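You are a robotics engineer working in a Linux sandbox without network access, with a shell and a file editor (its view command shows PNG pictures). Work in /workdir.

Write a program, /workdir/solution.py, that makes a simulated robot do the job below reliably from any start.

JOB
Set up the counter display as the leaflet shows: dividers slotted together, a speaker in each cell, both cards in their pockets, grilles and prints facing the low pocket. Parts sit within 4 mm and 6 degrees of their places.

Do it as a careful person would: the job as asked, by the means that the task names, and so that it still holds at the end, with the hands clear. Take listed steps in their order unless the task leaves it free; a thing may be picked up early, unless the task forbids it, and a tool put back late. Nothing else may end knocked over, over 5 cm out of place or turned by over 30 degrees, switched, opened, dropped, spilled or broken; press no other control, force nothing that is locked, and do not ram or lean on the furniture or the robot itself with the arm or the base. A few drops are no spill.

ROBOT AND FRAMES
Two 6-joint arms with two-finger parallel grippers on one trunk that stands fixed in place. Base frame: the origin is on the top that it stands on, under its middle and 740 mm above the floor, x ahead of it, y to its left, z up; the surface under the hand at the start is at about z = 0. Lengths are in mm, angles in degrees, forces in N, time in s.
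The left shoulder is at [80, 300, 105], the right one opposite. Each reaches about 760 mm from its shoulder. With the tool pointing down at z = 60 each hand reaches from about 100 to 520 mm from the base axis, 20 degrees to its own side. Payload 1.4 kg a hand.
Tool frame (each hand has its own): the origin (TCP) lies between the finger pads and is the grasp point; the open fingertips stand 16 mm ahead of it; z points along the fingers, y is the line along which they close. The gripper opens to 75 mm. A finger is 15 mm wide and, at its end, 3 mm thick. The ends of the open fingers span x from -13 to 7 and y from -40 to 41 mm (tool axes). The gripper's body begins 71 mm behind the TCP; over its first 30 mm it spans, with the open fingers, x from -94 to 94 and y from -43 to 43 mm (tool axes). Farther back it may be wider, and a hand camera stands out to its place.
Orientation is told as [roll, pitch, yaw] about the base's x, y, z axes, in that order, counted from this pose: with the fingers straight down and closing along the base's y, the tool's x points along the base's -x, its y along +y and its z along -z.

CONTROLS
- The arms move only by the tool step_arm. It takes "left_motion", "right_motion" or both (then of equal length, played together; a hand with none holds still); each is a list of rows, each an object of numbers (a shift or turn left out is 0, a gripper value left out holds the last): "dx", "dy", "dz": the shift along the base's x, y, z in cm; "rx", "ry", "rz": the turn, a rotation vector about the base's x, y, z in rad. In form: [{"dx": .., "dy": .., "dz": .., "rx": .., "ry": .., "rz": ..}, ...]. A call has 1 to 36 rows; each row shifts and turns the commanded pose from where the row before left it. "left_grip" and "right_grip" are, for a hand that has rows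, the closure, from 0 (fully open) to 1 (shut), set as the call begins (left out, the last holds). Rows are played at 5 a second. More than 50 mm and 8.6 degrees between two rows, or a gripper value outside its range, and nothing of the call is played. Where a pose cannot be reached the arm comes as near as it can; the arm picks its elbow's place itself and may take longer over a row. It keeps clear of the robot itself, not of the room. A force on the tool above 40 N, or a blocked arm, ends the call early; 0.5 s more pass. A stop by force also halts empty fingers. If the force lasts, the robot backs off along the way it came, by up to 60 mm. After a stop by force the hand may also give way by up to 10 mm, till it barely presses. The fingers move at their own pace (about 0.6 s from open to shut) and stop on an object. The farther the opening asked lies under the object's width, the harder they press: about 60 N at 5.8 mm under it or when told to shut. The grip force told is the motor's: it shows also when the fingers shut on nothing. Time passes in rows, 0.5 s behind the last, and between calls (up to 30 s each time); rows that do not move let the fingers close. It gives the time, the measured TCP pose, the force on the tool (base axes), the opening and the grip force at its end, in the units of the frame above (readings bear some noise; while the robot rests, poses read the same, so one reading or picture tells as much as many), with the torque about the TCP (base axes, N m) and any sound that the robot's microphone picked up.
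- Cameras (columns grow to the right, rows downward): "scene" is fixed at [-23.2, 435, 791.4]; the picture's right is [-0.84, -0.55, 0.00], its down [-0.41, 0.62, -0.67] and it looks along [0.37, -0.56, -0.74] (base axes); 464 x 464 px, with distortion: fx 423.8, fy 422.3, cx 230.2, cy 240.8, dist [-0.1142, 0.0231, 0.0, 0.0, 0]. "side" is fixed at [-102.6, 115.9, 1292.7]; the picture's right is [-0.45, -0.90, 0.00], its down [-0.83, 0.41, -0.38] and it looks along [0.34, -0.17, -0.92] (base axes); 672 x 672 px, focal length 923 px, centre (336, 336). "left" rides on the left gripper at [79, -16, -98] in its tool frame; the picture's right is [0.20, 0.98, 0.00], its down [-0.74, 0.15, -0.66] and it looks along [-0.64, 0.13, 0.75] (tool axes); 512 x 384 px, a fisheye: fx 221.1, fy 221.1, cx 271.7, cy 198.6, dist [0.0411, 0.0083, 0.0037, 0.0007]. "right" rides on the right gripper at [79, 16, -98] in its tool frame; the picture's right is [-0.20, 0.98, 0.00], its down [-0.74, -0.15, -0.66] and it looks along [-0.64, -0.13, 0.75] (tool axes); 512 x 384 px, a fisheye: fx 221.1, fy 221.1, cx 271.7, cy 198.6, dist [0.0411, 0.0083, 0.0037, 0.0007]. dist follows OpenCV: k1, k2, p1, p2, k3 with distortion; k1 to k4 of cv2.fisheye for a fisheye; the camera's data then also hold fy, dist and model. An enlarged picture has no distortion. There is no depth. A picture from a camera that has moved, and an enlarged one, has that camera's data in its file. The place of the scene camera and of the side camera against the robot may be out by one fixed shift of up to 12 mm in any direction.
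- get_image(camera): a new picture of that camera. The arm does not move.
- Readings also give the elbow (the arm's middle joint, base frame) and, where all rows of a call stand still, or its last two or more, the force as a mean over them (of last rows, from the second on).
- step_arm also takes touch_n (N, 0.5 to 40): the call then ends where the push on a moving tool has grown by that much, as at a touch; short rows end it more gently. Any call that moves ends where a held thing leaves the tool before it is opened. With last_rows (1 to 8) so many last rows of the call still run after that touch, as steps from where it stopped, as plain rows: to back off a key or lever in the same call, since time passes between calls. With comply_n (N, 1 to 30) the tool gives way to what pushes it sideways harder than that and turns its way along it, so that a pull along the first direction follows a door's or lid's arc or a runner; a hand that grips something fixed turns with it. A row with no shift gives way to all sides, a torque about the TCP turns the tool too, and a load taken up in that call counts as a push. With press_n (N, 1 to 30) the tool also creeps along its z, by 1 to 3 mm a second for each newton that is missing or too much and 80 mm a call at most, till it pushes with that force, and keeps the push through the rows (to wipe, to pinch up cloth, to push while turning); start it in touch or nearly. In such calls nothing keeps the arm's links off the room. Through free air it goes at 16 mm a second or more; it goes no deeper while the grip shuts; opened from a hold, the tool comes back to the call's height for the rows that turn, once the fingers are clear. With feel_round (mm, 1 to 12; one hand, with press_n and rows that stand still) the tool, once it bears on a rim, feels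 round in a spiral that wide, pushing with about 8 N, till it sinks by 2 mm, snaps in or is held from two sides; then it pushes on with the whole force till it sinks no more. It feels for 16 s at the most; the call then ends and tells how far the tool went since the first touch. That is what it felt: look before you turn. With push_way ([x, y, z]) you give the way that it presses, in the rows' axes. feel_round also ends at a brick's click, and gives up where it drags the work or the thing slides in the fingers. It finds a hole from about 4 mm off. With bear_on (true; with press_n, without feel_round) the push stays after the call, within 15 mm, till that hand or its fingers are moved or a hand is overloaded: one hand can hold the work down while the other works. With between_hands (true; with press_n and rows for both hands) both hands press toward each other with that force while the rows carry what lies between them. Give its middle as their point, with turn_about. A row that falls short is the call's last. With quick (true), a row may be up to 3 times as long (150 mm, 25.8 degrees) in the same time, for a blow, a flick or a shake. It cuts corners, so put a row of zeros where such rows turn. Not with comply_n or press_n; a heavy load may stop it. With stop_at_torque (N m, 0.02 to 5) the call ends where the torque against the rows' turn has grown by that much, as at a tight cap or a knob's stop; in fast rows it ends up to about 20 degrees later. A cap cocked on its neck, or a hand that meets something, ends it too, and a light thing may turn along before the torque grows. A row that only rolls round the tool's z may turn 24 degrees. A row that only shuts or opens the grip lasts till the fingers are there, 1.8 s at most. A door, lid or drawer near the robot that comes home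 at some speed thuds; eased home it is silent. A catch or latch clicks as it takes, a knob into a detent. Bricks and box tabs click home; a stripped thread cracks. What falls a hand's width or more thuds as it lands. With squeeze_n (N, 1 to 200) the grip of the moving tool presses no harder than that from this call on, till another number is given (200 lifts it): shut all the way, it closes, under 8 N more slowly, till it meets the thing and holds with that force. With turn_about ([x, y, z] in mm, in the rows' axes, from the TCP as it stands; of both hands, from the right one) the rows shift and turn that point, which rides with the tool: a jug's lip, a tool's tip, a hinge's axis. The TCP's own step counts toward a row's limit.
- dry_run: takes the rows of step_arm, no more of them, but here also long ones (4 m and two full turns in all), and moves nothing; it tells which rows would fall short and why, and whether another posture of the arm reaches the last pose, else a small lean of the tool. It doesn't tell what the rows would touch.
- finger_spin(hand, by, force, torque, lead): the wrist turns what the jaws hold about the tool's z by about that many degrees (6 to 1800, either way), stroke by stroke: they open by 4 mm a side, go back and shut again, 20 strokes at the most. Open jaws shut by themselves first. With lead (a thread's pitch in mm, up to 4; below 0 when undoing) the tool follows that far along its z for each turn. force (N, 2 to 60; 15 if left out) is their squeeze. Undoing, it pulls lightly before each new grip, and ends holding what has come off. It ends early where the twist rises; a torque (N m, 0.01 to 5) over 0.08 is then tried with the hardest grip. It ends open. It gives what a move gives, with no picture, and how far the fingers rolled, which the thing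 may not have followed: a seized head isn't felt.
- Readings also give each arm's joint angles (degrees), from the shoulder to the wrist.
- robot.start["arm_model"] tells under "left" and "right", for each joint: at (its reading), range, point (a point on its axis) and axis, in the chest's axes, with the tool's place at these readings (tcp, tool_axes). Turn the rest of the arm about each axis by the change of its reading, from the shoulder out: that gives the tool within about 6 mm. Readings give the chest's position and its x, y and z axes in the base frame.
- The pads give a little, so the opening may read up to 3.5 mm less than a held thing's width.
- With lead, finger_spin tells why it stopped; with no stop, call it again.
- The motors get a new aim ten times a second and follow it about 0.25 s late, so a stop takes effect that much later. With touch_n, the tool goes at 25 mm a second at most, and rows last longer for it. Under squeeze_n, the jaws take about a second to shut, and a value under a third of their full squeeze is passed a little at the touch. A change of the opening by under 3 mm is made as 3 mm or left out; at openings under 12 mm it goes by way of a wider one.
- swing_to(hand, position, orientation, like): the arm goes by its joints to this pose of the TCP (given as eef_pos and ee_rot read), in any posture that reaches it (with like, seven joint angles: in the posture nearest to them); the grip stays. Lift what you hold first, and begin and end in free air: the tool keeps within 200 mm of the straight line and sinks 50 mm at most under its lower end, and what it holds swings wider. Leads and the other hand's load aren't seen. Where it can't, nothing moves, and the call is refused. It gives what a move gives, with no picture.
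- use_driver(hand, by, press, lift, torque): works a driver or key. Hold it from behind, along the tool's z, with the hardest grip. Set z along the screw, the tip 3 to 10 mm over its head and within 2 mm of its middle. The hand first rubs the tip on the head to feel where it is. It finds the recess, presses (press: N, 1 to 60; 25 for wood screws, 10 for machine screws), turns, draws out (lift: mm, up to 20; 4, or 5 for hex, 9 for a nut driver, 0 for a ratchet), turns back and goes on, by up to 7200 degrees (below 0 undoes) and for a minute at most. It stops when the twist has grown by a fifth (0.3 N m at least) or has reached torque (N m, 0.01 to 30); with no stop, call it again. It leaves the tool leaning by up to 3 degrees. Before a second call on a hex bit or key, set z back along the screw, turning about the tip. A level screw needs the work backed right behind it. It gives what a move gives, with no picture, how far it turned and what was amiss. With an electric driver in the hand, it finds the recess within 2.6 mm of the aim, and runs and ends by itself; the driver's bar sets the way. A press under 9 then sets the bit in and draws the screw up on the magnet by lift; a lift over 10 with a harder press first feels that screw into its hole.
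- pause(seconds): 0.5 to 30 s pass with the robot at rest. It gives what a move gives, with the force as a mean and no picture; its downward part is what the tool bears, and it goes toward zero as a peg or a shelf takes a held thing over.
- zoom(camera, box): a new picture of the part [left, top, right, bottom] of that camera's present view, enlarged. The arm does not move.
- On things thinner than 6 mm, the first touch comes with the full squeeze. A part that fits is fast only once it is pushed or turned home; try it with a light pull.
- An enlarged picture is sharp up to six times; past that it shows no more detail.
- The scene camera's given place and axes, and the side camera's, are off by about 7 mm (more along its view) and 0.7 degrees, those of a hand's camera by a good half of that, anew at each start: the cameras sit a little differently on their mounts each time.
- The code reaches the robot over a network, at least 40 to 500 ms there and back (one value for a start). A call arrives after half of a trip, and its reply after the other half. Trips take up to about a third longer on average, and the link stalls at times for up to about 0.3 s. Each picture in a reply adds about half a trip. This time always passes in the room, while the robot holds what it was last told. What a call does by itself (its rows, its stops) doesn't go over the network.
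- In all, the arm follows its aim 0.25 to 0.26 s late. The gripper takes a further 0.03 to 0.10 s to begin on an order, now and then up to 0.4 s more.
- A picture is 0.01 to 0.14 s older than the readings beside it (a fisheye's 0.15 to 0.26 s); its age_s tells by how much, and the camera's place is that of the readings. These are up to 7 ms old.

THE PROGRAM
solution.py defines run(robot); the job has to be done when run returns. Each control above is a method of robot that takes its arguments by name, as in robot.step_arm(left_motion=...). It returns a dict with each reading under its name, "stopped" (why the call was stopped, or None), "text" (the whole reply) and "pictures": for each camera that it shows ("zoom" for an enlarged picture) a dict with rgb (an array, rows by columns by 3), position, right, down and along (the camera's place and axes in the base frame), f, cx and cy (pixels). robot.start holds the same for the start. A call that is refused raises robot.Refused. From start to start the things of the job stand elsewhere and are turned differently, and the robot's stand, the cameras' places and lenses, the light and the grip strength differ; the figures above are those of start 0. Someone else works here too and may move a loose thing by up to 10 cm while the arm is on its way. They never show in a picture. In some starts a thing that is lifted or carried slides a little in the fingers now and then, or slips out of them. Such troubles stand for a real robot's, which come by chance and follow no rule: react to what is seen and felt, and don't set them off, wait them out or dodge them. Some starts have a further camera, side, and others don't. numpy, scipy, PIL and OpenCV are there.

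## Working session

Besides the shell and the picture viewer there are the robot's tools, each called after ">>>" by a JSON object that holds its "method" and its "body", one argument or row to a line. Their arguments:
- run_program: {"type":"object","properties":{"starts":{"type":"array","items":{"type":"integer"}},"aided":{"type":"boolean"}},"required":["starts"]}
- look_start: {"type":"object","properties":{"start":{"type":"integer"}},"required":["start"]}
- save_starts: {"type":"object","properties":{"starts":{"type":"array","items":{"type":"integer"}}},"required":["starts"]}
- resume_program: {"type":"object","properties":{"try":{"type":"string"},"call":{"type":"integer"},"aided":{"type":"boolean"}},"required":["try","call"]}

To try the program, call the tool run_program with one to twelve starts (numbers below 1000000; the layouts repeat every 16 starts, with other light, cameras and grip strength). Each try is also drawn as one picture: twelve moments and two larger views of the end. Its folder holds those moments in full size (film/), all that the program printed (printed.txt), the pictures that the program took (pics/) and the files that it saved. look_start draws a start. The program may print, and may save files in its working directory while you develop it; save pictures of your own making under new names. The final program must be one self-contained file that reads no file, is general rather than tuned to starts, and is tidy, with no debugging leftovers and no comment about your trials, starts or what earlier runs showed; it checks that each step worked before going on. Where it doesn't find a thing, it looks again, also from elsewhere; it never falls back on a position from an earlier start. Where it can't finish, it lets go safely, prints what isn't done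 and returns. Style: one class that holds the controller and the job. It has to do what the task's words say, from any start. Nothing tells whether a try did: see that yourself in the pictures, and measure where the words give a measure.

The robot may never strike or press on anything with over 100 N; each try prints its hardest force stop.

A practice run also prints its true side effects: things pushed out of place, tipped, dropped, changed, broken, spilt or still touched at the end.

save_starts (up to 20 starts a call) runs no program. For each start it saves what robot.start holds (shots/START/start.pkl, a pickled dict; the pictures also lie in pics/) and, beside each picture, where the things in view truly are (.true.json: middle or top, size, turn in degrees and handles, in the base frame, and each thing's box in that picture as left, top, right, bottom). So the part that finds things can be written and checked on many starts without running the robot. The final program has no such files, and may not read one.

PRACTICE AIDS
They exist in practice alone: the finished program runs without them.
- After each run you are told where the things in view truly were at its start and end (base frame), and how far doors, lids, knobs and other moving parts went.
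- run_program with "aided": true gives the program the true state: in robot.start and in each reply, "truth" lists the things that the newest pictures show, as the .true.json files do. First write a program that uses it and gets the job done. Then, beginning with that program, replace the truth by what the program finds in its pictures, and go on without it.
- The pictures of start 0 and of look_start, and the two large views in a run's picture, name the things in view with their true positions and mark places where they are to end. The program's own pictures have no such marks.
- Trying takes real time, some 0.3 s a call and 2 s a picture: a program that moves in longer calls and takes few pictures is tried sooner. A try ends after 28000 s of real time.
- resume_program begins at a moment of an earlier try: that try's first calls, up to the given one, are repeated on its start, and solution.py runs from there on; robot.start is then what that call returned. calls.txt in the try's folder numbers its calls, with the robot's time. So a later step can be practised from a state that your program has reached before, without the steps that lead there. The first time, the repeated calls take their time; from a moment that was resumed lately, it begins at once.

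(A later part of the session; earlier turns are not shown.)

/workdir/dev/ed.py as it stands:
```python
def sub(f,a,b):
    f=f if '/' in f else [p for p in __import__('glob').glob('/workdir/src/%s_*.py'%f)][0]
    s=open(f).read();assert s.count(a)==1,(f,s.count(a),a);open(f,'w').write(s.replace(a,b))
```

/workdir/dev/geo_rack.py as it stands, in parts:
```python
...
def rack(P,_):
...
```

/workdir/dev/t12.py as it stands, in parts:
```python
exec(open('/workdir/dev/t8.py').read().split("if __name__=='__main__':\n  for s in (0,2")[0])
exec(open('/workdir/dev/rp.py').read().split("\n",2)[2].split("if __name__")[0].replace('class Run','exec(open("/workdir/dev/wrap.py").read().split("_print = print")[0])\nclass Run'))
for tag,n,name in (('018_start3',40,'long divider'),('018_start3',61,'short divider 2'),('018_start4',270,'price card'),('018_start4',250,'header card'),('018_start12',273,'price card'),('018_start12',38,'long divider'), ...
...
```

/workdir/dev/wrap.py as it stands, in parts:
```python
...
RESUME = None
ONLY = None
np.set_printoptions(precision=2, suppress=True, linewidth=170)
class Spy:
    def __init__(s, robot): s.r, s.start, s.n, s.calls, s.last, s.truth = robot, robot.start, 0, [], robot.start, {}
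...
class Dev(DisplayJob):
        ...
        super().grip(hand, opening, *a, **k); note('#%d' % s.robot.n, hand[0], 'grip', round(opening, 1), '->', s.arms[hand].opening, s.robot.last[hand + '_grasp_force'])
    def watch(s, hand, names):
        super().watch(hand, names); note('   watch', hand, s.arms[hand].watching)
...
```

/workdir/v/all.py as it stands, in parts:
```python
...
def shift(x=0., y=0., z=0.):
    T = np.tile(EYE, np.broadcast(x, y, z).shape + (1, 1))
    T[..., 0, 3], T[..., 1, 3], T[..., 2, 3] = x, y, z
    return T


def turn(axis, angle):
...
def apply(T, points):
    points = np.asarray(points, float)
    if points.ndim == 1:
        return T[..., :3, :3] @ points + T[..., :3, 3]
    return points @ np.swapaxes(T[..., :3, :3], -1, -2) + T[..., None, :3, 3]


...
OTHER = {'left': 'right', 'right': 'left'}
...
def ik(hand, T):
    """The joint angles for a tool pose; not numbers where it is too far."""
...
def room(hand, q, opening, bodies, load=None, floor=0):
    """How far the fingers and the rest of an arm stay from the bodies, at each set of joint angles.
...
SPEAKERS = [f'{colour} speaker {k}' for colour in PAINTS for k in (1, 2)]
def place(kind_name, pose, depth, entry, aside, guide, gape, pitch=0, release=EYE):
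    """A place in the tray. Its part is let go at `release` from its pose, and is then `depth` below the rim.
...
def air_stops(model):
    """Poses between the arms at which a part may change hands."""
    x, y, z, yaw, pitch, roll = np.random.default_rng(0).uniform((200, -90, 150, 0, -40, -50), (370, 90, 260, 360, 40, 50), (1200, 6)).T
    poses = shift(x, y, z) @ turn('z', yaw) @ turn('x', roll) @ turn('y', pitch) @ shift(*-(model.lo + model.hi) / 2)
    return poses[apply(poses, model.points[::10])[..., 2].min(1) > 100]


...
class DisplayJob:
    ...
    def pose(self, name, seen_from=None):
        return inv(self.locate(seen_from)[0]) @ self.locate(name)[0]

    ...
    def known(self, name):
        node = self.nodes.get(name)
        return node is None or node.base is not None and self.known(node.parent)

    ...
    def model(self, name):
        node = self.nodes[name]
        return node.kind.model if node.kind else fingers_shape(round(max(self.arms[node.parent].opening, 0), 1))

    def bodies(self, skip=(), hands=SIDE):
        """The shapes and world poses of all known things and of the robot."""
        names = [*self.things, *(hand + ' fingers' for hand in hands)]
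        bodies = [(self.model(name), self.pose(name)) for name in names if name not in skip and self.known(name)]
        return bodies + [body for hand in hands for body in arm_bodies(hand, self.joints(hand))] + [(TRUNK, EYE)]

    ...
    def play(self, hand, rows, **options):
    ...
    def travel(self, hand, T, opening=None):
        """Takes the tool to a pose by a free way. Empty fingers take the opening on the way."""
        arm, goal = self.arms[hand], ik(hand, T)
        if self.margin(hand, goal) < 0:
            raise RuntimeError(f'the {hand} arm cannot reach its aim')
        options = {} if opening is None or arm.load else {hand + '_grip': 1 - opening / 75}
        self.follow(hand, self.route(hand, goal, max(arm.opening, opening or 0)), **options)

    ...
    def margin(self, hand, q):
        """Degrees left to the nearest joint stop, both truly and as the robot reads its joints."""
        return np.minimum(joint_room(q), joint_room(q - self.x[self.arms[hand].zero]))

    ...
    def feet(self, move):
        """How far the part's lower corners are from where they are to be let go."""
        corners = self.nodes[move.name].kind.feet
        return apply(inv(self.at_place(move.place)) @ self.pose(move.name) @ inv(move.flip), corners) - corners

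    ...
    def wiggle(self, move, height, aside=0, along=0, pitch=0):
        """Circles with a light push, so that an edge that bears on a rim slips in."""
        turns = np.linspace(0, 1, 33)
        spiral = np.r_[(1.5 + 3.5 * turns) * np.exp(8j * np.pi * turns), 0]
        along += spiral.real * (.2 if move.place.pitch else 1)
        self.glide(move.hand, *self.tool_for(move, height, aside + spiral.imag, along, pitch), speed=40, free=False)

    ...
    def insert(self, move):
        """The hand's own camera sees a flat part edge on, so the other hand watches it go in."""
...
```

```bash
cd /workdir && python3 - <<'E'
import sys; sys.path.insert(0,'dev')
from ed import sub
sub('h','''        if corner(self.feet(move)[:, 2]) > move.place.depth - 3:
            self.wiggle(move, aims[-1][0] + 1, *aims[-1][1:])
''','''        feet, (height, aside, along, pitch) = self.feet(move), aims[-1]
        if corner(feet[:, 2]) > move.place.depth - 3:
            self.wiggle(move, height + 1, 2 * aside - feet[:, 1].mean(), 2 * along - feet[:, 0].mean(), pitch)
''')
sub('h','''        """Comes down on the rim, and tells whether the part's highest (or lowest) lower corner got past it."""
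''','''        """Comes down on the rim, and tells whether the part's highest (or lowest) lower corner got past it.

        Where it bears on the rim the soft arm gives way sideways, and the circles make up for that.
        """
''')
sub('h',"[(depth + 1, y + guide, x), (depth - 6, y + 1.3 * guide, x)]","[(depth + 1, y + guide, x, 0), (depth - 6, y + 1.3 * guide, x, 0)]")
sub('h',"hover = depth + 2 * abs(pitch) + (7 if guide and depth > 10 else 4)","hover = depth + min(depth / 2, 7) + abs(pitch) / 2")
sub('h',"(tools[:, 0, 3] < 400))","(tools[:, 0, 3] < self.farthest()))")
sub('f',"max(*tips[:, 0], 380))","max(*tips[:, 0], self.farthest()))")
sub('f','''    def route(self''','''    def farthest(self):
        """How far out the tool goes of its own choice: tall things may stand behind the rack."""
        return self.pose('rack')[0, 3] + 35 if self.known('rack') else 300

    def route(self''')
sub('g',"air_stops(self.model(name))","air_stops(self.model(name), self.farthest() + 110)")
sub('d',"def air_stops(model):","def air_stops(model, farthest):")
sub('d',"    return poses[apply(poses, model.points[::10])[..., 2].min(1) > 100]","    points = apply(poses, model.points[::10])\n    return poses[(points[..., 2].min(1) > 100) & (points[..., 0].max(1) < farthest)]")
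E
export OMP_NUM_THREADS=1; cat dev/slip.py | head -20; for t in runs/02[0124]_start*; do python3 dev/slip.py $(basename $t) 2>&1 | cut -c1-110 | head -4; done
```

```text
# in-hand changes between looks: slip.py TAG...
import sys;A=sys.argv[1:];sys.argv=sys.argv[:1]
exec(open('/workdir/dev/rp.py').read())
for d in sorted(d for a in A for d in glob.glob('/workdir/runs/%s*'%a)):
  R=Run(d.split('/')[-1]);j=R.j;last={};out=[]
  for n in sorted(R.snap):
    R.at(n)
    for h in SIDE:
        nm=j.arms[h].load
        if not nm or j.nodes[nm].parent!=h: last.pop(h,None);continue
        T=j.pose(nm,h)
        if h in last and last[h][0]==nm:
            e=untwist(shift(z=-9)@T@inv(last[h][1])@shift(z=9))
            if norm(e[:3])>2 or norm(e[3:])>2.5: out.append('%d:%s(%.0f,%.0f|%.0f)'%(last[h][2],short(nm),e[0],e[2],e[4]))
        last[h]=nm,T,n
  print(d.split('/')[-1],*out)
020_start3 177:yel2(1,7|-1) 203:yel1(-1,-1|-3) 276:hea(-1,-2|-0)
020_start5 64:sho2(-1,-2|0)
020_start6 66:sho2(0,-2|0) 128:blu1(-2,-1|0) 169:yel2(-3,-2|1) 192:yel1(1,-3|0) 216:blu2(-2,-1|1) 280:hea(1,-2
020_start7 163:yel2(-1,-2|0) 200:yel1(-1,-3|-0) 310:hea(1,-2|1)
021_start5 186:blu2(4,7|1) 206:yel1(2,3|1) 228:blu1(0,3|0) 251:red2(-1,-2|0) 290:hea(0,1|-4)
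022_start10 245:blu1(-1,-2|0) 280:yel2(-2,-1|-1)
022_start11 191:yel2(-1,-2|0) 215:blu1(-3,-1|2) 347:pri(3,-0|-0)
022_start13 32:lon(-1,-3|1) 195:red1(-0,-4|-0) 252:blu2(-3,-2|0) 305:hea(0,2|4) 313:hea(-3,-1|-0) 365:pri(-1,-
022_start14 154:red1(1,5|-2) 247:yel2(-2,2|1) 303:hea(2,3|-0)
022_start15 101:sho1(-2,-3|-0) 156:yel1(-1,-3|0) 178:blu1(0,-3|0) 249:red1(-0,3|0) 319:pri(-2,-2|-0)
022_start16 151:blu1(-2,-2|1) 198:yel2(3,5|-1) 219:red1(1,-2|1) 221:red1(0,2|-2) 243:yel1(2,4|-0) 373:pri(-2,-
022_start17 186:blu2(3,-1|1) 221:red2(-0,-2|1) 242:yel2(1,-2|1) 257:yel2(0,2|1)
022_start8 156:yel1(-1,-2|1) 202:yel2(-3,-1|0) 473:hea(4,1|7)
022_start9 32:lon(0,-2|-1) 66:sho1(2,2|0) 167:red1(1,6|-1) 186:blu1(-3,-1|1) 207:red2(-2,-2|-0) 209:red2(2,4|-
024_start21 89:sho1(-2,-1|-0) 149:red1(-1,-3|1) 252:blu2(-2,3|-1) 253:blu2(2,-3|1) 301:hea(-2,-2|-0)
024_start25 131:lon(-4,-3|-0) 239:lon(-3,-0|-2) 240:lon(3,0|0) 336:lon(-4,-2|-1) 337:lon(4,1|0) 365:sho1(-0,-2
024_start27 163:yel2(0,-2|-0) 209:blu1(-1,-3|-0) 277:red1(-2,-2|1) 298:hea(-2,-1|1)
024_start28 67:sho1(-2,-2|-0) 148:yel1(-1,-2|-0) 182:blu2(0,-2|1) 244:yel2(-3,-2|-1)
024_start30 209:yel1(-3,-1|0) 313:hea(-1,-2|-0) 355:pri(-3,0|-2) 356:pri(3,1|0)
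024_start8 185:yel1(-2,3|-0)
```

```bash
cd /workdir && cat dev/make.py && python3 - <<'E'
s=open('/workdir/dev/wrap.py').read()
s=s.replace("ONLY = None\n","ONLY = None\nSAB = None\n")
s=s.replace("    def watch(s, hand, names):",'''    dropped = []
    def pick(s, move):
        super().pick(move)
        if SAB and move.name in SPEAKERS and move.name not in s.dropped and len(s.dropped) < SAB:
            s.dropped.append(move.name); h = move.hand; T = s.pose(h)
            ways = [shift(z=dz) @ shift(*T[:3, 3]) @ turn('z', az) @ turn('y', -65) @ turn('z', -az) @ shift(*-T[:3, 3]) @ T for az in np.random.default_rng(len(s.dropped)).permutation(np.arange(0, 360, 45)) for dz in (0, 25)]
            for G in ways:
                q = ik(h, G)
                if s.margin(h, q) > 5 and min(map(np.min, room(h, q[None], 60, s.bodies([move.name], [OTHER[h]]), floor=40))) > 15:
                    s.travel(h, G); s.play(h, [{'dz': 0.}] * 4, **{h + '_grip': 0.}); raise RuntimeError('SABOTAGE')
    def watch(s, hand, names):''')
open('/workdir/dev/wrap.py','w').write(s)
E
grep -n ONLY dev/make.py
```

```text
import glob,sys,os
s=''.join(open(f).read() for f in sorted(glob.glob('/workdir/src/*.py')))
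if sys.argv[1:]: s+=open('/workdir/dev/%s.py'%sys.argv[1]).read()
if sys.argv[2:]: s=s.replace('RESUME = None','RESUME = (%r, %s)'%(glob.glob('/workdir/runs/%s*'%sys.argv[2])[0]+'/log.pkl',sys.argv[3]))
if os.environ.get('ONLY'): s=s.replace('ONLY = None','ONLY = '+os.environ['ONLY'])
compile(s,'solution.py','exec');open('/workdir/solution.py','w').write(s)
5:if os.environ.get('ONLY'): s=s.replace('ONLY = None','ONLY = '+os.environ['ONLY'])
```

```bash
cd /workdir && ls && wc -l src/* && cat dev/make.py && cat dev/wrap.py
```

```text
dev
pics
runs
shots
solution.py
src
start0
tools
v
  147 src/a_geom.py
  226 src/b_shapes.py
  205 src/c_vision.py
   95 src/d_parts.py
  248 src/e_filter.py
  139 src/f_motion.py
  161 src/g_plan.py
  420 src/h_job.py
 1641 total
import glob,sys,os
s=''.join(open(f).read() for f in sorted(glob.glob('/workdir/src/*.py')))
if sys.argv[1:]: s+=open('/workdir/dev/%s.py'%sys.argv[1]).read()
if sys.argv[2:]: s=s.replace('RESUME = None','RESUME = (%r, %s)'%(glob.glob('/workdir/runs/%s*'%sys.argv[2])[0]+'/log.pkl',sys.argv[3]))
if os.environ.get('ONLY'): s=s.replace('ONLY = None','ONLY = '+os.environ['ONLY'])
compile(s,'solution.py','exec');open('/workdir/solution.py','w').write(s)


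# ---- development wrapper
import pickle, copy, time, traceback
RESUME = None
ONLY = None
SAB = None
np.set_printoptions(precision=2, suppress=True, linewidth=170)
class Spy:
    def __init__(s, robot): s.r, s.start, s.n, s.calls, s.last, s.truth = robot, robot.start, 0, [], robot.start, {}
    def __getattr__(s, k):
        f = getattr(s.r, k)
        if isinstance(f, type): return f
        def call(**a):
            s.n += 1; r = f(**a)
            if 'clock' in r: s.last = r
            s.calls.append((s.n, k, a, {x: y for x, y in r.items() if x != 'pictures'}, {c: {x: y for x, y in p.items() if x != 'rgb'} for c, p in r.get('pictures', {}).items()}))
            return r
        return call
def snapshot(j):
    return copy.deepcopy(dict(x=j.x, P=np.float64(j.P), arms=j.arms, steps=j.steps, nodes={k: {a: b for a, b in vars(n).items() if a != 'kind'} for k, n in j.nodes.items()}))
def restore(j, s):
    s = copy.deepcopy(s); j.x, j.P, j.arms = s['x'], np.float64(s['P']), s['arms']
    for a, b in zip(itertools.chain(*j.steps), itertools.chain(*s['steps'])): a.part = b.part
    for a in j.arms.values(): a.watching = a.watching if isinstance(getattr(a, 'watching', None), str) else None
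    for k, n in s['nodes'].items():
        if not n['snags']: del n['snags']
        vars(j.nodes[k]).update(n)
def short(n): return ''.join(w[:3] for w in n.replace(' speaker', '').replace(' divider', '').replace(' card', '').split())
LOG = []
def note(*a): LOG.append(' '.join(str(x) for x in a))
_fit = fit
FITS = []
def fit(*a, **k):
    f = _fit(*a, **k); FITS.append(f); return f
class Dev(DisplayJob):
    looks, stages, line = [], {}, []
    def advance(s, *a):
        s.stages[s.robot.n] = snapshot(s); note('#%d STAGE' % s.robot.n); return super().advance(*a)
    def recover(s, *a):
        s.stages[s.robot.n] = snapshot(s); note('#%d RECOVER' % s.robot.n); return super().recover(*a)
    def look(s, camera, names, *a, **k):
        snap = snapshot(s); s.line = []; t = time.process_time()
        try: return super().look(camera, names, *a, **k)
        finally:
            s.looks.append((s.robot.n, camera, list(names), snap)); note('#%d look' % s.robot.n, camera, ' '.join(s.line), '%.1fs' % (time.process_time() - t))
    def track(s, view, name, *a, **k):
        FITS.clear(); s.sur = 0; r = super().track(view, name, *a, **k)
        if r is not None: s.line.append('%s%s:%s/%d%s' % ('' if r else '!', short(name), ','.join('%.0f.%.0f' % (100 * f.share, 9.99 * f.paint - .5) for f in FITS if f), FITS[0].count, '(%.0f)' % s.sur if s.sur > 12 else ''))
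        return r
    def surprise(s, *a):
        r = super().surprise(*a); s.sur = max(getattr(s, 'sur', 0), r); return r
    def hunt(s, view, name, *a, **k):
        FITS.clear(); r = super().hunt(view, name, *a, **k)
        if r or any(f and f.share > .55 for f in FITS): s.line.append('%s%s:%s' % ('+' if r else '?', short(name), ','.join('%.0f.%.0f' % (100 * f.share, 9.99 * f.paint - .5) for f in FITS if f)))
        return r
    def follow(s, hand, path, *a, **k):
        m = super().follow(hand, path, *a, **k)
        note('#%d' % s.robot.n, hand[0], 'to', s.pose(hand)[:3, 3].round(0), 'miss', m[:3].round(1), '%.1f' % norm(m[3:]), 'F', np.round(s.robot.last[hand + '_wrist_force']), '' if k.get('free', True) else 'contact'); return m
    def report(s, a):
        note('   feet', *(('x %.1f' % a[:, 0].mean(), 'y %.1f %.1f' % (a[:2, 1].mean(), a[2:, 1].mean()), 'z %.1f..%.1f' % (a[:, 2].min(), a[:, 2].max())) if a.ndim > 1 else ('final', a)))
    def grip(s, hand, opening, *a, **k):
        super().grip(hand, opening, *a, **k); note('#%d' % s.robot.n, hand[0], 'grip', round(opening, 1), '->', s.arms[hand].opening, s.robot.last[hand + '_grasp_force'])
    dropped = []
    def pick(s, move):
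        super().pick(move)
        if SAB and move.name in SPEAKERS and move.name not in s.dropped and len(s.dropped) < SAB:
            s.dropped.append(move.name); h = move.hand; T = s.pose(h)
            ways = [shift(z=dz) @ shift(*T[:3, 3]) @ turn('z', az) @ turn('y', -65) @ turn('z', -az) @ shift(*-T[:3, 3]) @ T for az in np.random.default_rng(len(s.dropped)).permutation(np.arange(0, 360, 45)) for dz in (0, 25)]
            for G in ways:
                q = ik(h, G)
                if s.margin(h, q) > 5 and min(map(np.min, room(h, q[None], 60, s.bodies([move.name], [OTHER[h]]), floor=40))) > 15:
                    s.travel(h, G); s.play(h, [{'dz': 0.}] * 4, **{h + '_grip': 0.}); raise RuntimeError('SABOTAGE')
    def watch(s, hand, names):
        super().watch(hand, names); note('   watch', hand, s.arms[hand].watching)
    def plan(s, name, *a, **k):
        t = time.process_time(); m = super().plan(name, *a, **k)
        note('plan', name, m and ('%.1f' % m.cost, m.hand, int(m.grasp), 'stop' if m.stop else 'direct'), '%.1fs' % (time.process_time() - t)); return m
_print = print
def print(*a): note('PRINT', *a); _print(*a)
def run(robot):
    spy = Spy(robot); t = time.time()
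    if RESUME:
        old = pickle.load(open(RESUME[0], 'rb')); spy.start = old['start']; spy.n = RESUME[1]
    j = Dev(spy)
    try:
        if RESUME: restore(j, old['stages'][RESUME[1]])
        else: j.prepare()
        for k, step in enumerate(j.steps):
            if ONLY and k not in ONLY: step.clear()
        j.build()
        j.finish()
    except Exception: note(traceback.format_exc()); _print(traceback.format_exc()[-600:])
    finally:
        start = {k: v for k, v in spy.start.items() if k != 'pictures'}; start['pictures'] = {c: dict(p, rgb=np.zeros(p['rgb'].shape[:2] + (0,))) for c, p in spy.start['pictures'].items()}
        note('end: calls', spy.n, 'clock', spy.last['clock'], 'real %.0f' % (time.time() - t), 'zero', *(j.x[a.zero] for a in j.arms.values()))
        pickle.dump(dict(start=start, calls=spy.calls, looks=j.looks, stages=j.stages, end=snapshot(j)), open('log.pkl', 'wb')); open('log.txt', 'w').write('\n'.join(LOG) + '\n')
```

```bash
cd /workdir && cat src/h_job*
```

```text
    # ------------------------------------------------------------ looking

    def look(self, camera, names):
        """Checks things in a new picture, and gives for those that are there the share of their edges found.

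        A thing of the table's that is not where it should be is searched for in the whole picture.
        """
        view, there = self.picture(camera), {}
        for name in names:
            if name in there:
                continue
            parent = self.nodes[name].parent
            if name == 'tray' and self.known(name):
                self.loosen(name, (.3, .3, 0, 0, 0, .15))
            if parent in SIDE and name in self.things:
                self.loosen(name, (.2, .03, .2, .05, .2, .05))
            there[name] = self.track(view, name) if self.known(name) else 0
            if there[name] == 0 and parent is None:
                there[name] = self.hunt(view, name)
            if not there[name] and parent is None and self.known(name):
                there.update({part: self.track(view, part) for part in self.contents(name)})
                there[name] = max((there[part] or 0 for part in self.contents(name)), default=0)
        there = {name: share for name, share in there.items() if share}
        for name in there:
            self.nodes[name].missed = False
        return there

    def near(self, point, distance):
        """The known things around a point, the holders before what they hold."""
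        return [name for name in self.things if self.known(name)
                and distance_to(self.model(name), apply(inv(self.pose(name)), point)) < distance]

    def seen(self, hand, names):
        """Looks with this hand's camera, and with the other's too while it watches."""
        names = sorted(set(names), key=self.things.index)
        watched = self.look(OTHER[hand], names) if self.arms[OTHER[hand]].watching else {}
        return watched | {name: max(share, watched.get(name, 0)) for name, share in self.look(hand, names).items()}

    def confirm(self, hand, wanted, around=()):
        """Looks at the things that a step depends on; they have to be there, and about where they were."""
        before = [self.pose(name) for name in wanted]
        there, other = self.seen(hand, [*wanted, *around]), self.arms[OTHER[hand]]
        if set(wanted) - set(there) and not other.load and not other.watching:
            self.watch(OTHER[hand], wanted)
            there = self.seen(hand, [*wanted, *around])
        for name, T in zip(wanted, before):
            if name not in there:
                self.nodes[name].missed = True
                raise RuntimeError(f'the {name} is not seen where it should be')
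            if self.nodes[name].parent not in SIDE and (norm(self.pose(name)[:3, 3] - T[:3, 3]) > 15 or angle_between(self.pose(name), T) > 10):
                raise RuntimeError(f'the {name} has moved')

    def watch(self, hand, names):
        """Takes an empty hand to where its camera shows the most of these things, if there is such a place."""
        distance, azimuth, slope, roll, down, aside = self.rng.uniform((170, 0, 15, 0, -5, -45), (480, 360, 85, 360, 28, 45), (60000, 6)).T
        cameras = shift(*self.middle(names[0])) @ turn('z', azimuth) @ turn('y', 90 + slope) @ shift(z=-distance)
        tools = cameras @ turn('z', roll) @ turn('x', -down) @ turn('y', aside) @ self.pose(hand, hand + ' camera')
        q = ik(hand, tools)
        i = np.flatnonzero((self.margin(hand, q) > 4) & (np.minimum(tools, cameras)[:, 0, 3] > 90) & (tools[:, 0, 3] < self.farthest()))
        i = i[np.argsort((distance + 4 * np.abs(aside))[i] * self.rng.uniform(1, 2, len(i)))]
        i = i[np.minimum(*room(hand, q[i], 75, self.bodies([], []), floor=55)) > 25]
        i = i[np.minimum(*room(hand, q[i], 75, arm_bodies(OTHER[hand], self.joints(OTHER[hand])))) > 45][:32]
        merits = [self.insight(hand, tools[k], names) for k in i]
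        if max(merits, default=0) > 0:
            with contextlib.suppress(RuntimeError):
                self.travel(hand, tools[i[np.argmax(merits)]], 75)
                self.arms[hand].watching = names[0]

    def lost(self):
        return [name for name in self.things if not self.known(name) or self.nodes[name].missed and not self.nodes[name].parent]

    def viewpoints(self):
        for reach, height, spin in ((250, 235, 0), (300, 190, 30), (200, 200, -30)):
            for bearings in (((55, 20, -15), (60, 25, -10)), ((85,), (85,))):
                for hand, row in zip(SIDE, bearings):
                    yield from ((hand, looking(hand, bearing, reach, height, 25, spin)) for bearing in row)
            yield from ((camera, None) for camera in self.fixed)

    def survey(self, at_least=0):
        """Looks from one place after another until all things are found."""
        for count, (camera, T) in enumerate(self.viewpoints()):
            if count >= at_least and not self.lost():
                break
            for name in self.lost() * (count > 8):
                self.nodes[name].fallen = True
            if camera in SIDE:
                try:
                    self.park(OTHER[camera])
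                    self.travel(camera, T, 75)
                except RuntimeError:
                    continue
            fingers = [camera + ' fingers'] if camera in SIDE and at_least else []
            self.look(camera, fingers + sorted(self.things, key=lambda name: not self.known(name)))

    # ------------------------------------------------------------ handling

    def take(self, hand, name, k):
        """Closes the fingers on a part with its grasp number k."""
        arm, node = self.arms[hand], self.nodes[name]
        G, width = node.kind.grasps[k], node.kind.widths[k]
        self.travel(hand, standoff(self.pose(name) @ G), min(width + 17, 75))
        self.confirm(hand, [name], self.near(self.pose(name)[:3, 3], 80))
        T = self.pose(name) @ G
        self.glide(hand, between(standoff(T), T, 5)[0], between(standoff(T), T, 5)[2], speed=100)
        self.confirm(hand, [name])
        if norm(self.glide(hand, self.pose(name) @ G, speed=70)[:3]) > 6:
            raise RuntimeError(f'the {hand} hand met something on its way to the {name}')
        self.grip(hand, 0)
        if not width - 4.5 < arm.opening < width + 2:
            self.grip(hand, min(width + 17, 75))
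            raise RuntimeError(f'the {hand} hand did not get the {name}')
        arm.load, arm.grasp = name, k
        node.source = node.source if node.parent in SIDE else (node.parent, node.base)
        self.put(name, hand, inv(G), GRIPPED)

    def let_go(self, hand, gape):
        """Opens the fingers and draws them back."""
        arm = self.arms[hand]
        self.grip(hand, self.nodes[arm.load].kind.widths[arm.grasp] + gape)
        arm.load = None
        self.glide(hand, standoff(self.pose(hand)), speed=80)

    def pick(self, move):
        lift = self.lift(move.name)
        self.park(OTHER[move.hand])
        self.take(move.hand, move.name, move.grasp)
        self.glide(move.hand, lift @ self.pose(move.hand), speed=80)
        self.confirm(move.hand, [move.name])

    def set_down(self, move):
        hand, name, T = move.hand, move.name, move.stop.pose
        self.travel(hand, shift(z=75) @ T @ self.pose(hand, name))
        self.seen(hand, [name, *self.near(T[:3, 3], 120)])
        self.glide(hand, shift(z=8) @ T @ self.pose(hand, name), speed=100)
        self.glide(hand, shift(z=-4) @ T @ self.pose(hand, name), speed=30, free=False)
        self.put(name, None, T, (3, 3, .3, .1, .1, 2))
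        self.let_go(hand, 20)

    def pass_over(self, move):
        giver, taker, name = move.hand, move.stop.taker, move.name
        self.park(taker)
        self.travel(giver, move.stop.pose @ self.pose(giver, name))
        self.confirm(giver, [name])
        self.take(taker, name, move.stop.grasp)
        self.let_go(giver, 17)
        self.park(giver)
        self.confirm(taker, [name])

    def slide(self, name, base):
        """Moves a strip to another pose in the rack or tray that it stands in. Tells whether there is room for that."""
        kind, holder = self.nodes[name].kind, self.nodes[name].parent
        T, goal = self.pose(name), self.pose(holder) @ base
        costs = {hand: kind.costs / 10 + self.nodes[name].snags[hand]
                 + sum(self.grasp_costs(hand, name, A, kind.grasps, kind.widths + 17, goal @ inv(A), False) for A in (T, goal))
                 for hand in SIDE}
        hand = min(SIDE, key=lambda side: costs[side].min())
        if np.isinf(costs[hand].min()):
            return False
        self.park(OTHER[hand])
        self.take(hand, name, costs[hand].argmin())
        self.glide(hand, shift(z=1.5 if holder == 'rack' else -1) @ self.pose(holder) @ base @ self.pose(hand, name), speed=50, free=False)
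        self.put(name, holder, base, RACKED if holder == 'rack' else SETTLED)
        self.let_go(hand, 17)
        self.confirm(hand, [name], [holder])
        return True

    def feet(self, move):
        """How far the part's lower corners are from where they are to be let go."""
        corners = self.nodes[move.name].kind.feet
        return apply(inv(self.at_place(move.place)) @ self.pose(move.name) @ inv(move.flip), corners) - corners

    def inside(self, move, height, corner=max):
        """Whether the part's highest (or lowest) lower corner is under this height, within the walls of its place."""
        feet = self.feet(move)
        return corner(feet[:, 2]) < height and np.abs(feet[:, :2].mean(0)).max() < (6 if move.name in SPEAKERS else 4)

    def tool_for(self, move, height, aside=0, along=0, pitch=0):
        """The tool pose that holds the part at a height over its place, and aside of it along the tray's y and x."""
        return self.at_place(move.place, height, aside, along) @ turn('y', pitch) @ move.flip @ self.pose(move.hand, move.name)

    def wiggle(self, move, height, aside=0, along=0, pitch=0):
        """Circles with a light push, so that an edge that bears on a rim slips in."""
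        turns = np.linspace(0, 1, 33)
        spiral = np.r_[(1.5 + 3.5 * turns) * np.exp(8j * np.pi * turns), 0]
        along += spiral.real * (.2 if move.place.pitch else 1)
        self.glide(move.hand, *self.tool_for(move, height, aside + spiral.imag, along, pitch), speed=40, free=False)

    def bear_down(self, move, aims, corner):
        """Comes down on the rim, and tells whether the part's highest (or lowest) lower corner got past it.

        Where it bears on the rim the soft arm gives way sideways, and the circles make up for that.
        """
        self.glide(move.hand, *(self.tool_for(move, *aim) for aim in aims), speed=20, free=False)
        self.report(self.feet(move))
        feet, (height, aside, along, pitch) = self.feet(move), aims[-1]
        if corner(feet[:, 2]) > move.place.depth - 3:
            self.wiggle(move, height + 1, 2 * aside - feet[:, 1].mean(), 2 * along - feet[:, 0].mean(), pitch)
        self.confirm(move.hand, [move.name, 'tray'])
        self.report(self.feet(move))
        return self.inside(move, move.place.depth - 2, corner)

    def enter(self, move, offset, pitch):
        """One try at the rim. A pitched part goes in with its low end first, which is then pushed against its wall."""
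        depth, guide, (x, y) = move.place.depth, move.place.guide, offset - (.7 * pitch, 0)
        hover = depth + min(depth / 2, 7) + abs(pitch) / 2
        for _ in range(3):
            self.glide(move.hand, self.tool_for(move, hover, y, x, pitch), speed=40)
            self.confirm(move.hand, [move.name, 'tray'])
            self.report(self.feet(move))
            if np.abs(self.feet(move)[:, :2] - (x, y)).max() < (1.3 if move.name in SPEAKERS else .8):
                break
        if not pitch:
            return self.bear_down(move, [(depth + 1, y + guide, x, 0), (depth - 6, y + 1.3 * guide, x, 0)], max)
        return (self.bear_down(move, [(depth - 1.5, y, x, pitch)], min)
                and self.bear_down(move, [(depth - 2, 0, 1.2 * pitch, pitch), (depth - 7, 0, 1.2 * pitch, pitch / 4)], max))

    def seat(self, move):
        """Pushes the part home, and tells whether it got there. Beside a speaker the fingers may meet the rim just before."""
        for stuck in (False, True):
            if stuck:
                self.wiggle(move, self.feet(move)[:, 2].mean() - 7)
            self.glide(move.hand, self.tool_for(move, -3), speed=30, free=False)
            self.confirm(move.hand, [move.name, 'tray'])
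            self.report(self.feet(move))
            if self.inside(move, 10 if move.name in SPEAKERS else 3.5):
                return True
        return False

    def insert(self, move):
        """The hand's own camera sees a flat part edge on, so the other hand watches it go in."""
        hand, name, place = move.hand, move.name, move.place
        self.park(OTHER[hand])
        self.travel(hand, self.tool_for(move, place.entry, place.aside))
        self.confirm(hand, [name, 'tray'], self.contents('tray'))
        self.glide(hand, self.tool_for(move, place.entry - 4, place.aside), self.tool_for(move, place.depth + 11, np.clip(place.aside, -3, 3)), speed=70)
        for attempt, scatter in enumerate((0, 0, .7, 1, 1.5, 2)):
            if (attempt or name not in SPEAKERS) and not self.arms[OTHER[hand]].watching:
                self.watch(OTHER[hand], [name, 'tray'])
                self.confirm(hand, [name, 'tray'], self.contents('tray'))
            if self.enter(move, self.rng.normal(0, scatter, 2), place.pitch * (-1) ** attempt) and self.seat(move):
                break
        else:
            raise RuntimeError(f'the {name} does not go in')
        self.put(name, 'tray', place.pose @ move.flip, SETTLED)
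        place.part = name
        self.let_go(hand, place.gape)
        self.check(place, hand)
        self.report(untwist(inv(place.pose @ move.flip) @ self.pose(name, 'tray')))

    def sits(self, place):
        base, T, model = self.nodes[place.part].base, self.pose(place.part, 'tray'), self.model(place.part)
        return norm(apply(T - base, (model.lo + model.hi) / 2)) < 4 and angle_between(T, base) < 6

    def check(self, place, hand):
        """Looks whether a part sits in its place, in doubt also from other sides. If not, the place is open again."""
        name, shares = place.part, []
        for side in (None, hand, OTHER[hand]):
            if side:
                self.watch(side, [name, 'tray'])
            shares.append(self.seen(side or hand, ['tray', *self.contents('tray')]).get(name, 0))
            if shares[-1] > .8 and self.sits(place):
                return
        if not any(shares) or not self.sits(place):
            place.part = None
            if not any(shares):
                self.lose(name)
            raise RuntimeError(f'the {name} does not sit in its place')

    def put_away(self, hand):
        """Sets the hand's load down on a free spot of the table."""
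        name = self.arms[hand].load
        stops, grasp = self.table_stops(name), self.pose(hand, name)
        costs = self.grasp_costs(hand, name, stops, grasp, np.full(len(stops), self.arms[hand].opening + 20), shift(z=75), False)
        if not np.isfinite(costs).any():
            raise RuntimeError(f'there is no spot to set the {name} down')
        self.set_down(Rec(hand=hand, name=name, stop=Rec(pose=stops[costs.argmin()])))

    def report(self, a):
        pass

    # ------------------------------------------------------------ the job

    def loose_parts(self):
        placed = [place.part for step in self.steps for place in step]
        return [name for name in self.things[2:] if self.known(name) and name not in placed]

    def straighten(self):
        """A short divider turns easily in its slot till speakers stand on both sides, and then narrows a cell."""
        for place in self.steps[1]:
            if place.part and not all(cell.part for cell in self.steps[2]):
                base = self.nodes[place.part].base
                if angle_between(base, self.pose(place.part, 'tray')) > 2.5 and self.slide(place.part, base):
                    return True
        return False

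    def advance(self, places):
        """Makes the next move towards filling these places."""
        names = [arm.load for arm in self.arms.values() if arm.load]
        if not names and self.straighten():
            return
        if not names:
            places = list(filter(self.awkward, places)) or places
        names = names or [name for name in self.loose_parts() if any(name.startswith(place.kind) for place in places)]
        moves = [move for move in (self.plan(name, places, 0) for name in names) if move and move.cost < 10]
        header = self.nodes['header card']
        if not moves and names == ['long divider'] and self.nodes[names[0]].parent == header.parent == 'rack' and abs(header.base[0, 3]) < 50:
            if self.slide('header card', header.base @ shift(-115 * np.sign(self.pose('rack')[0, 0]))):
                return
        moves = moves or [move for move in (self.plan(name, places, 2) for name in names) if move]
        if not moves:
            raise RuntimeError(f'there is no way to bring in the {places[0].kind}')
        move = min(moves, key=lambda m: m.cost)
        arm = self.arms[move.hand]
        try:
            if not arm.load:
                self.pick(move)
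            elif not move.stop:
                self.insert(move)
            elif move.name in SPEAKERS:
                self.set_down(move)
            else:
                self.pass_over(move)
        except RuntimeError:
            self.snag(move.name, move.hand, *((arm.grasp, 4) if arm.load else (min(move.grasp, len(self.nodes[move.name].kind.grasps) - 1), .4)))
            raise

    def look_again(self, name):
        """Looks from elsewhere for a part that was missed in the rack, the tray or a hand."""
        holder, there = self.nodes[name].parent, {}
        for hand in SIDE:
            if not self.arms[hand].load and name not in there:
                self.watch(hand, [name])
                there = self.look(hand, [holder, name][holder in SIDE:])
        if name in there:
            return
        if holder in SIDE:
            self.put_away(holder)
        if holder in SIDE or holder in there:
            self.lose(name)
        else:
            self.nodes[holder].missed = True

    def slipped(self, hand):
        """A part has left the fingers. Till it is seen again, the arms keep clear of where it came from."""
        arm = self.arms[hand]
        node = self.nodes[arm.load]
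        self.put(arm.load, *node.source, RACKED if node.source[0] else ANYWHERE)
        node.missed, node.fallen, arm.load = True, True, None

    def recover(self):
        """Gets the hands clear, and finds again what has been dropped or moved."""
        for hand, arm in self.arms.items():
            if arm.load:
                self.grip(hand, 0)
                if arm.opening < self.nodes[arm.load].kind.widths[arm.grasp] / 3:
                    self.slipped(hand)
            self.rise(hand)
        for name in self.loose_parts():
            if self.nodes[name].missed and self.nodes[name].parent:
                self.look_again(name)
        self.survey()

    def prepare(self):
        for hand in SIDE:
            with contextlib.suppress(RuntimeError):
                self.glide(hand, shift(-20, 0, 90) @ self.pose(hand) @ turn('y', -20))
        self.survey(5)

    def inspect(self):
        """Looks the whole display over from both sides; the dividers are hidden by now."""
        for hand in SIDE:
            self.park(OTHER[hand])
            self.watch(hand, ['tray'])
            self.look(hand, ['tray', *self.contents('tray')])
        for place in itertools.chain(*self.steps[2:]):
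            if not self.sits(place):
                self.check(place, 'right')

    def build(self):
        """Goes through the leaflet's steps until the display stands, or too much has gone wrong."""
        troubles, troubled = 0, False
        for _ in range(MOST_MOVES):
            try:
                if troubled:
                    troubled = False
                    self.recover()
                places = next(filter(None, ([place for place in step if not place.part] for step in self.steps)), None)
                if not places:
                    return self.inspect()
                self.advance(places)
            except RuntimeError as trouble:
                print(f'Trouble: {trouble}.')
                troubles, troubled = troubles + 1, True
                if troubles > MOST_TROUBLES:
                    return

    def finish(self):
        """Gets the hands empty and clear, and tells what isn't done."""
        for hand, arm in self.arms.items():
            with contextlib.suppress(RuntimeError):
                self.rise(hand)
                if arm.load:
                    self.put_away(hand)
        for hand, arm in self.arms.items():
            with contextlib.suppress(RuntimeError):
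                if arm.load:
                    self.let_go(hand, 20)
                self.park(hand)
        missing = [place.kind for step in self.steps for place in step if not place.part]
        print('Not in place: ' + ', '.join(missing) + '.' if missing else 'The display is set up.')


def run(robot):
    job = DisplayJob(robot)
    try:
        job.prepare()
        job.build()
    except (robot.Refused, ValueError) as error:
        print(f'Stopped early: {error}')
    job.finish()
```

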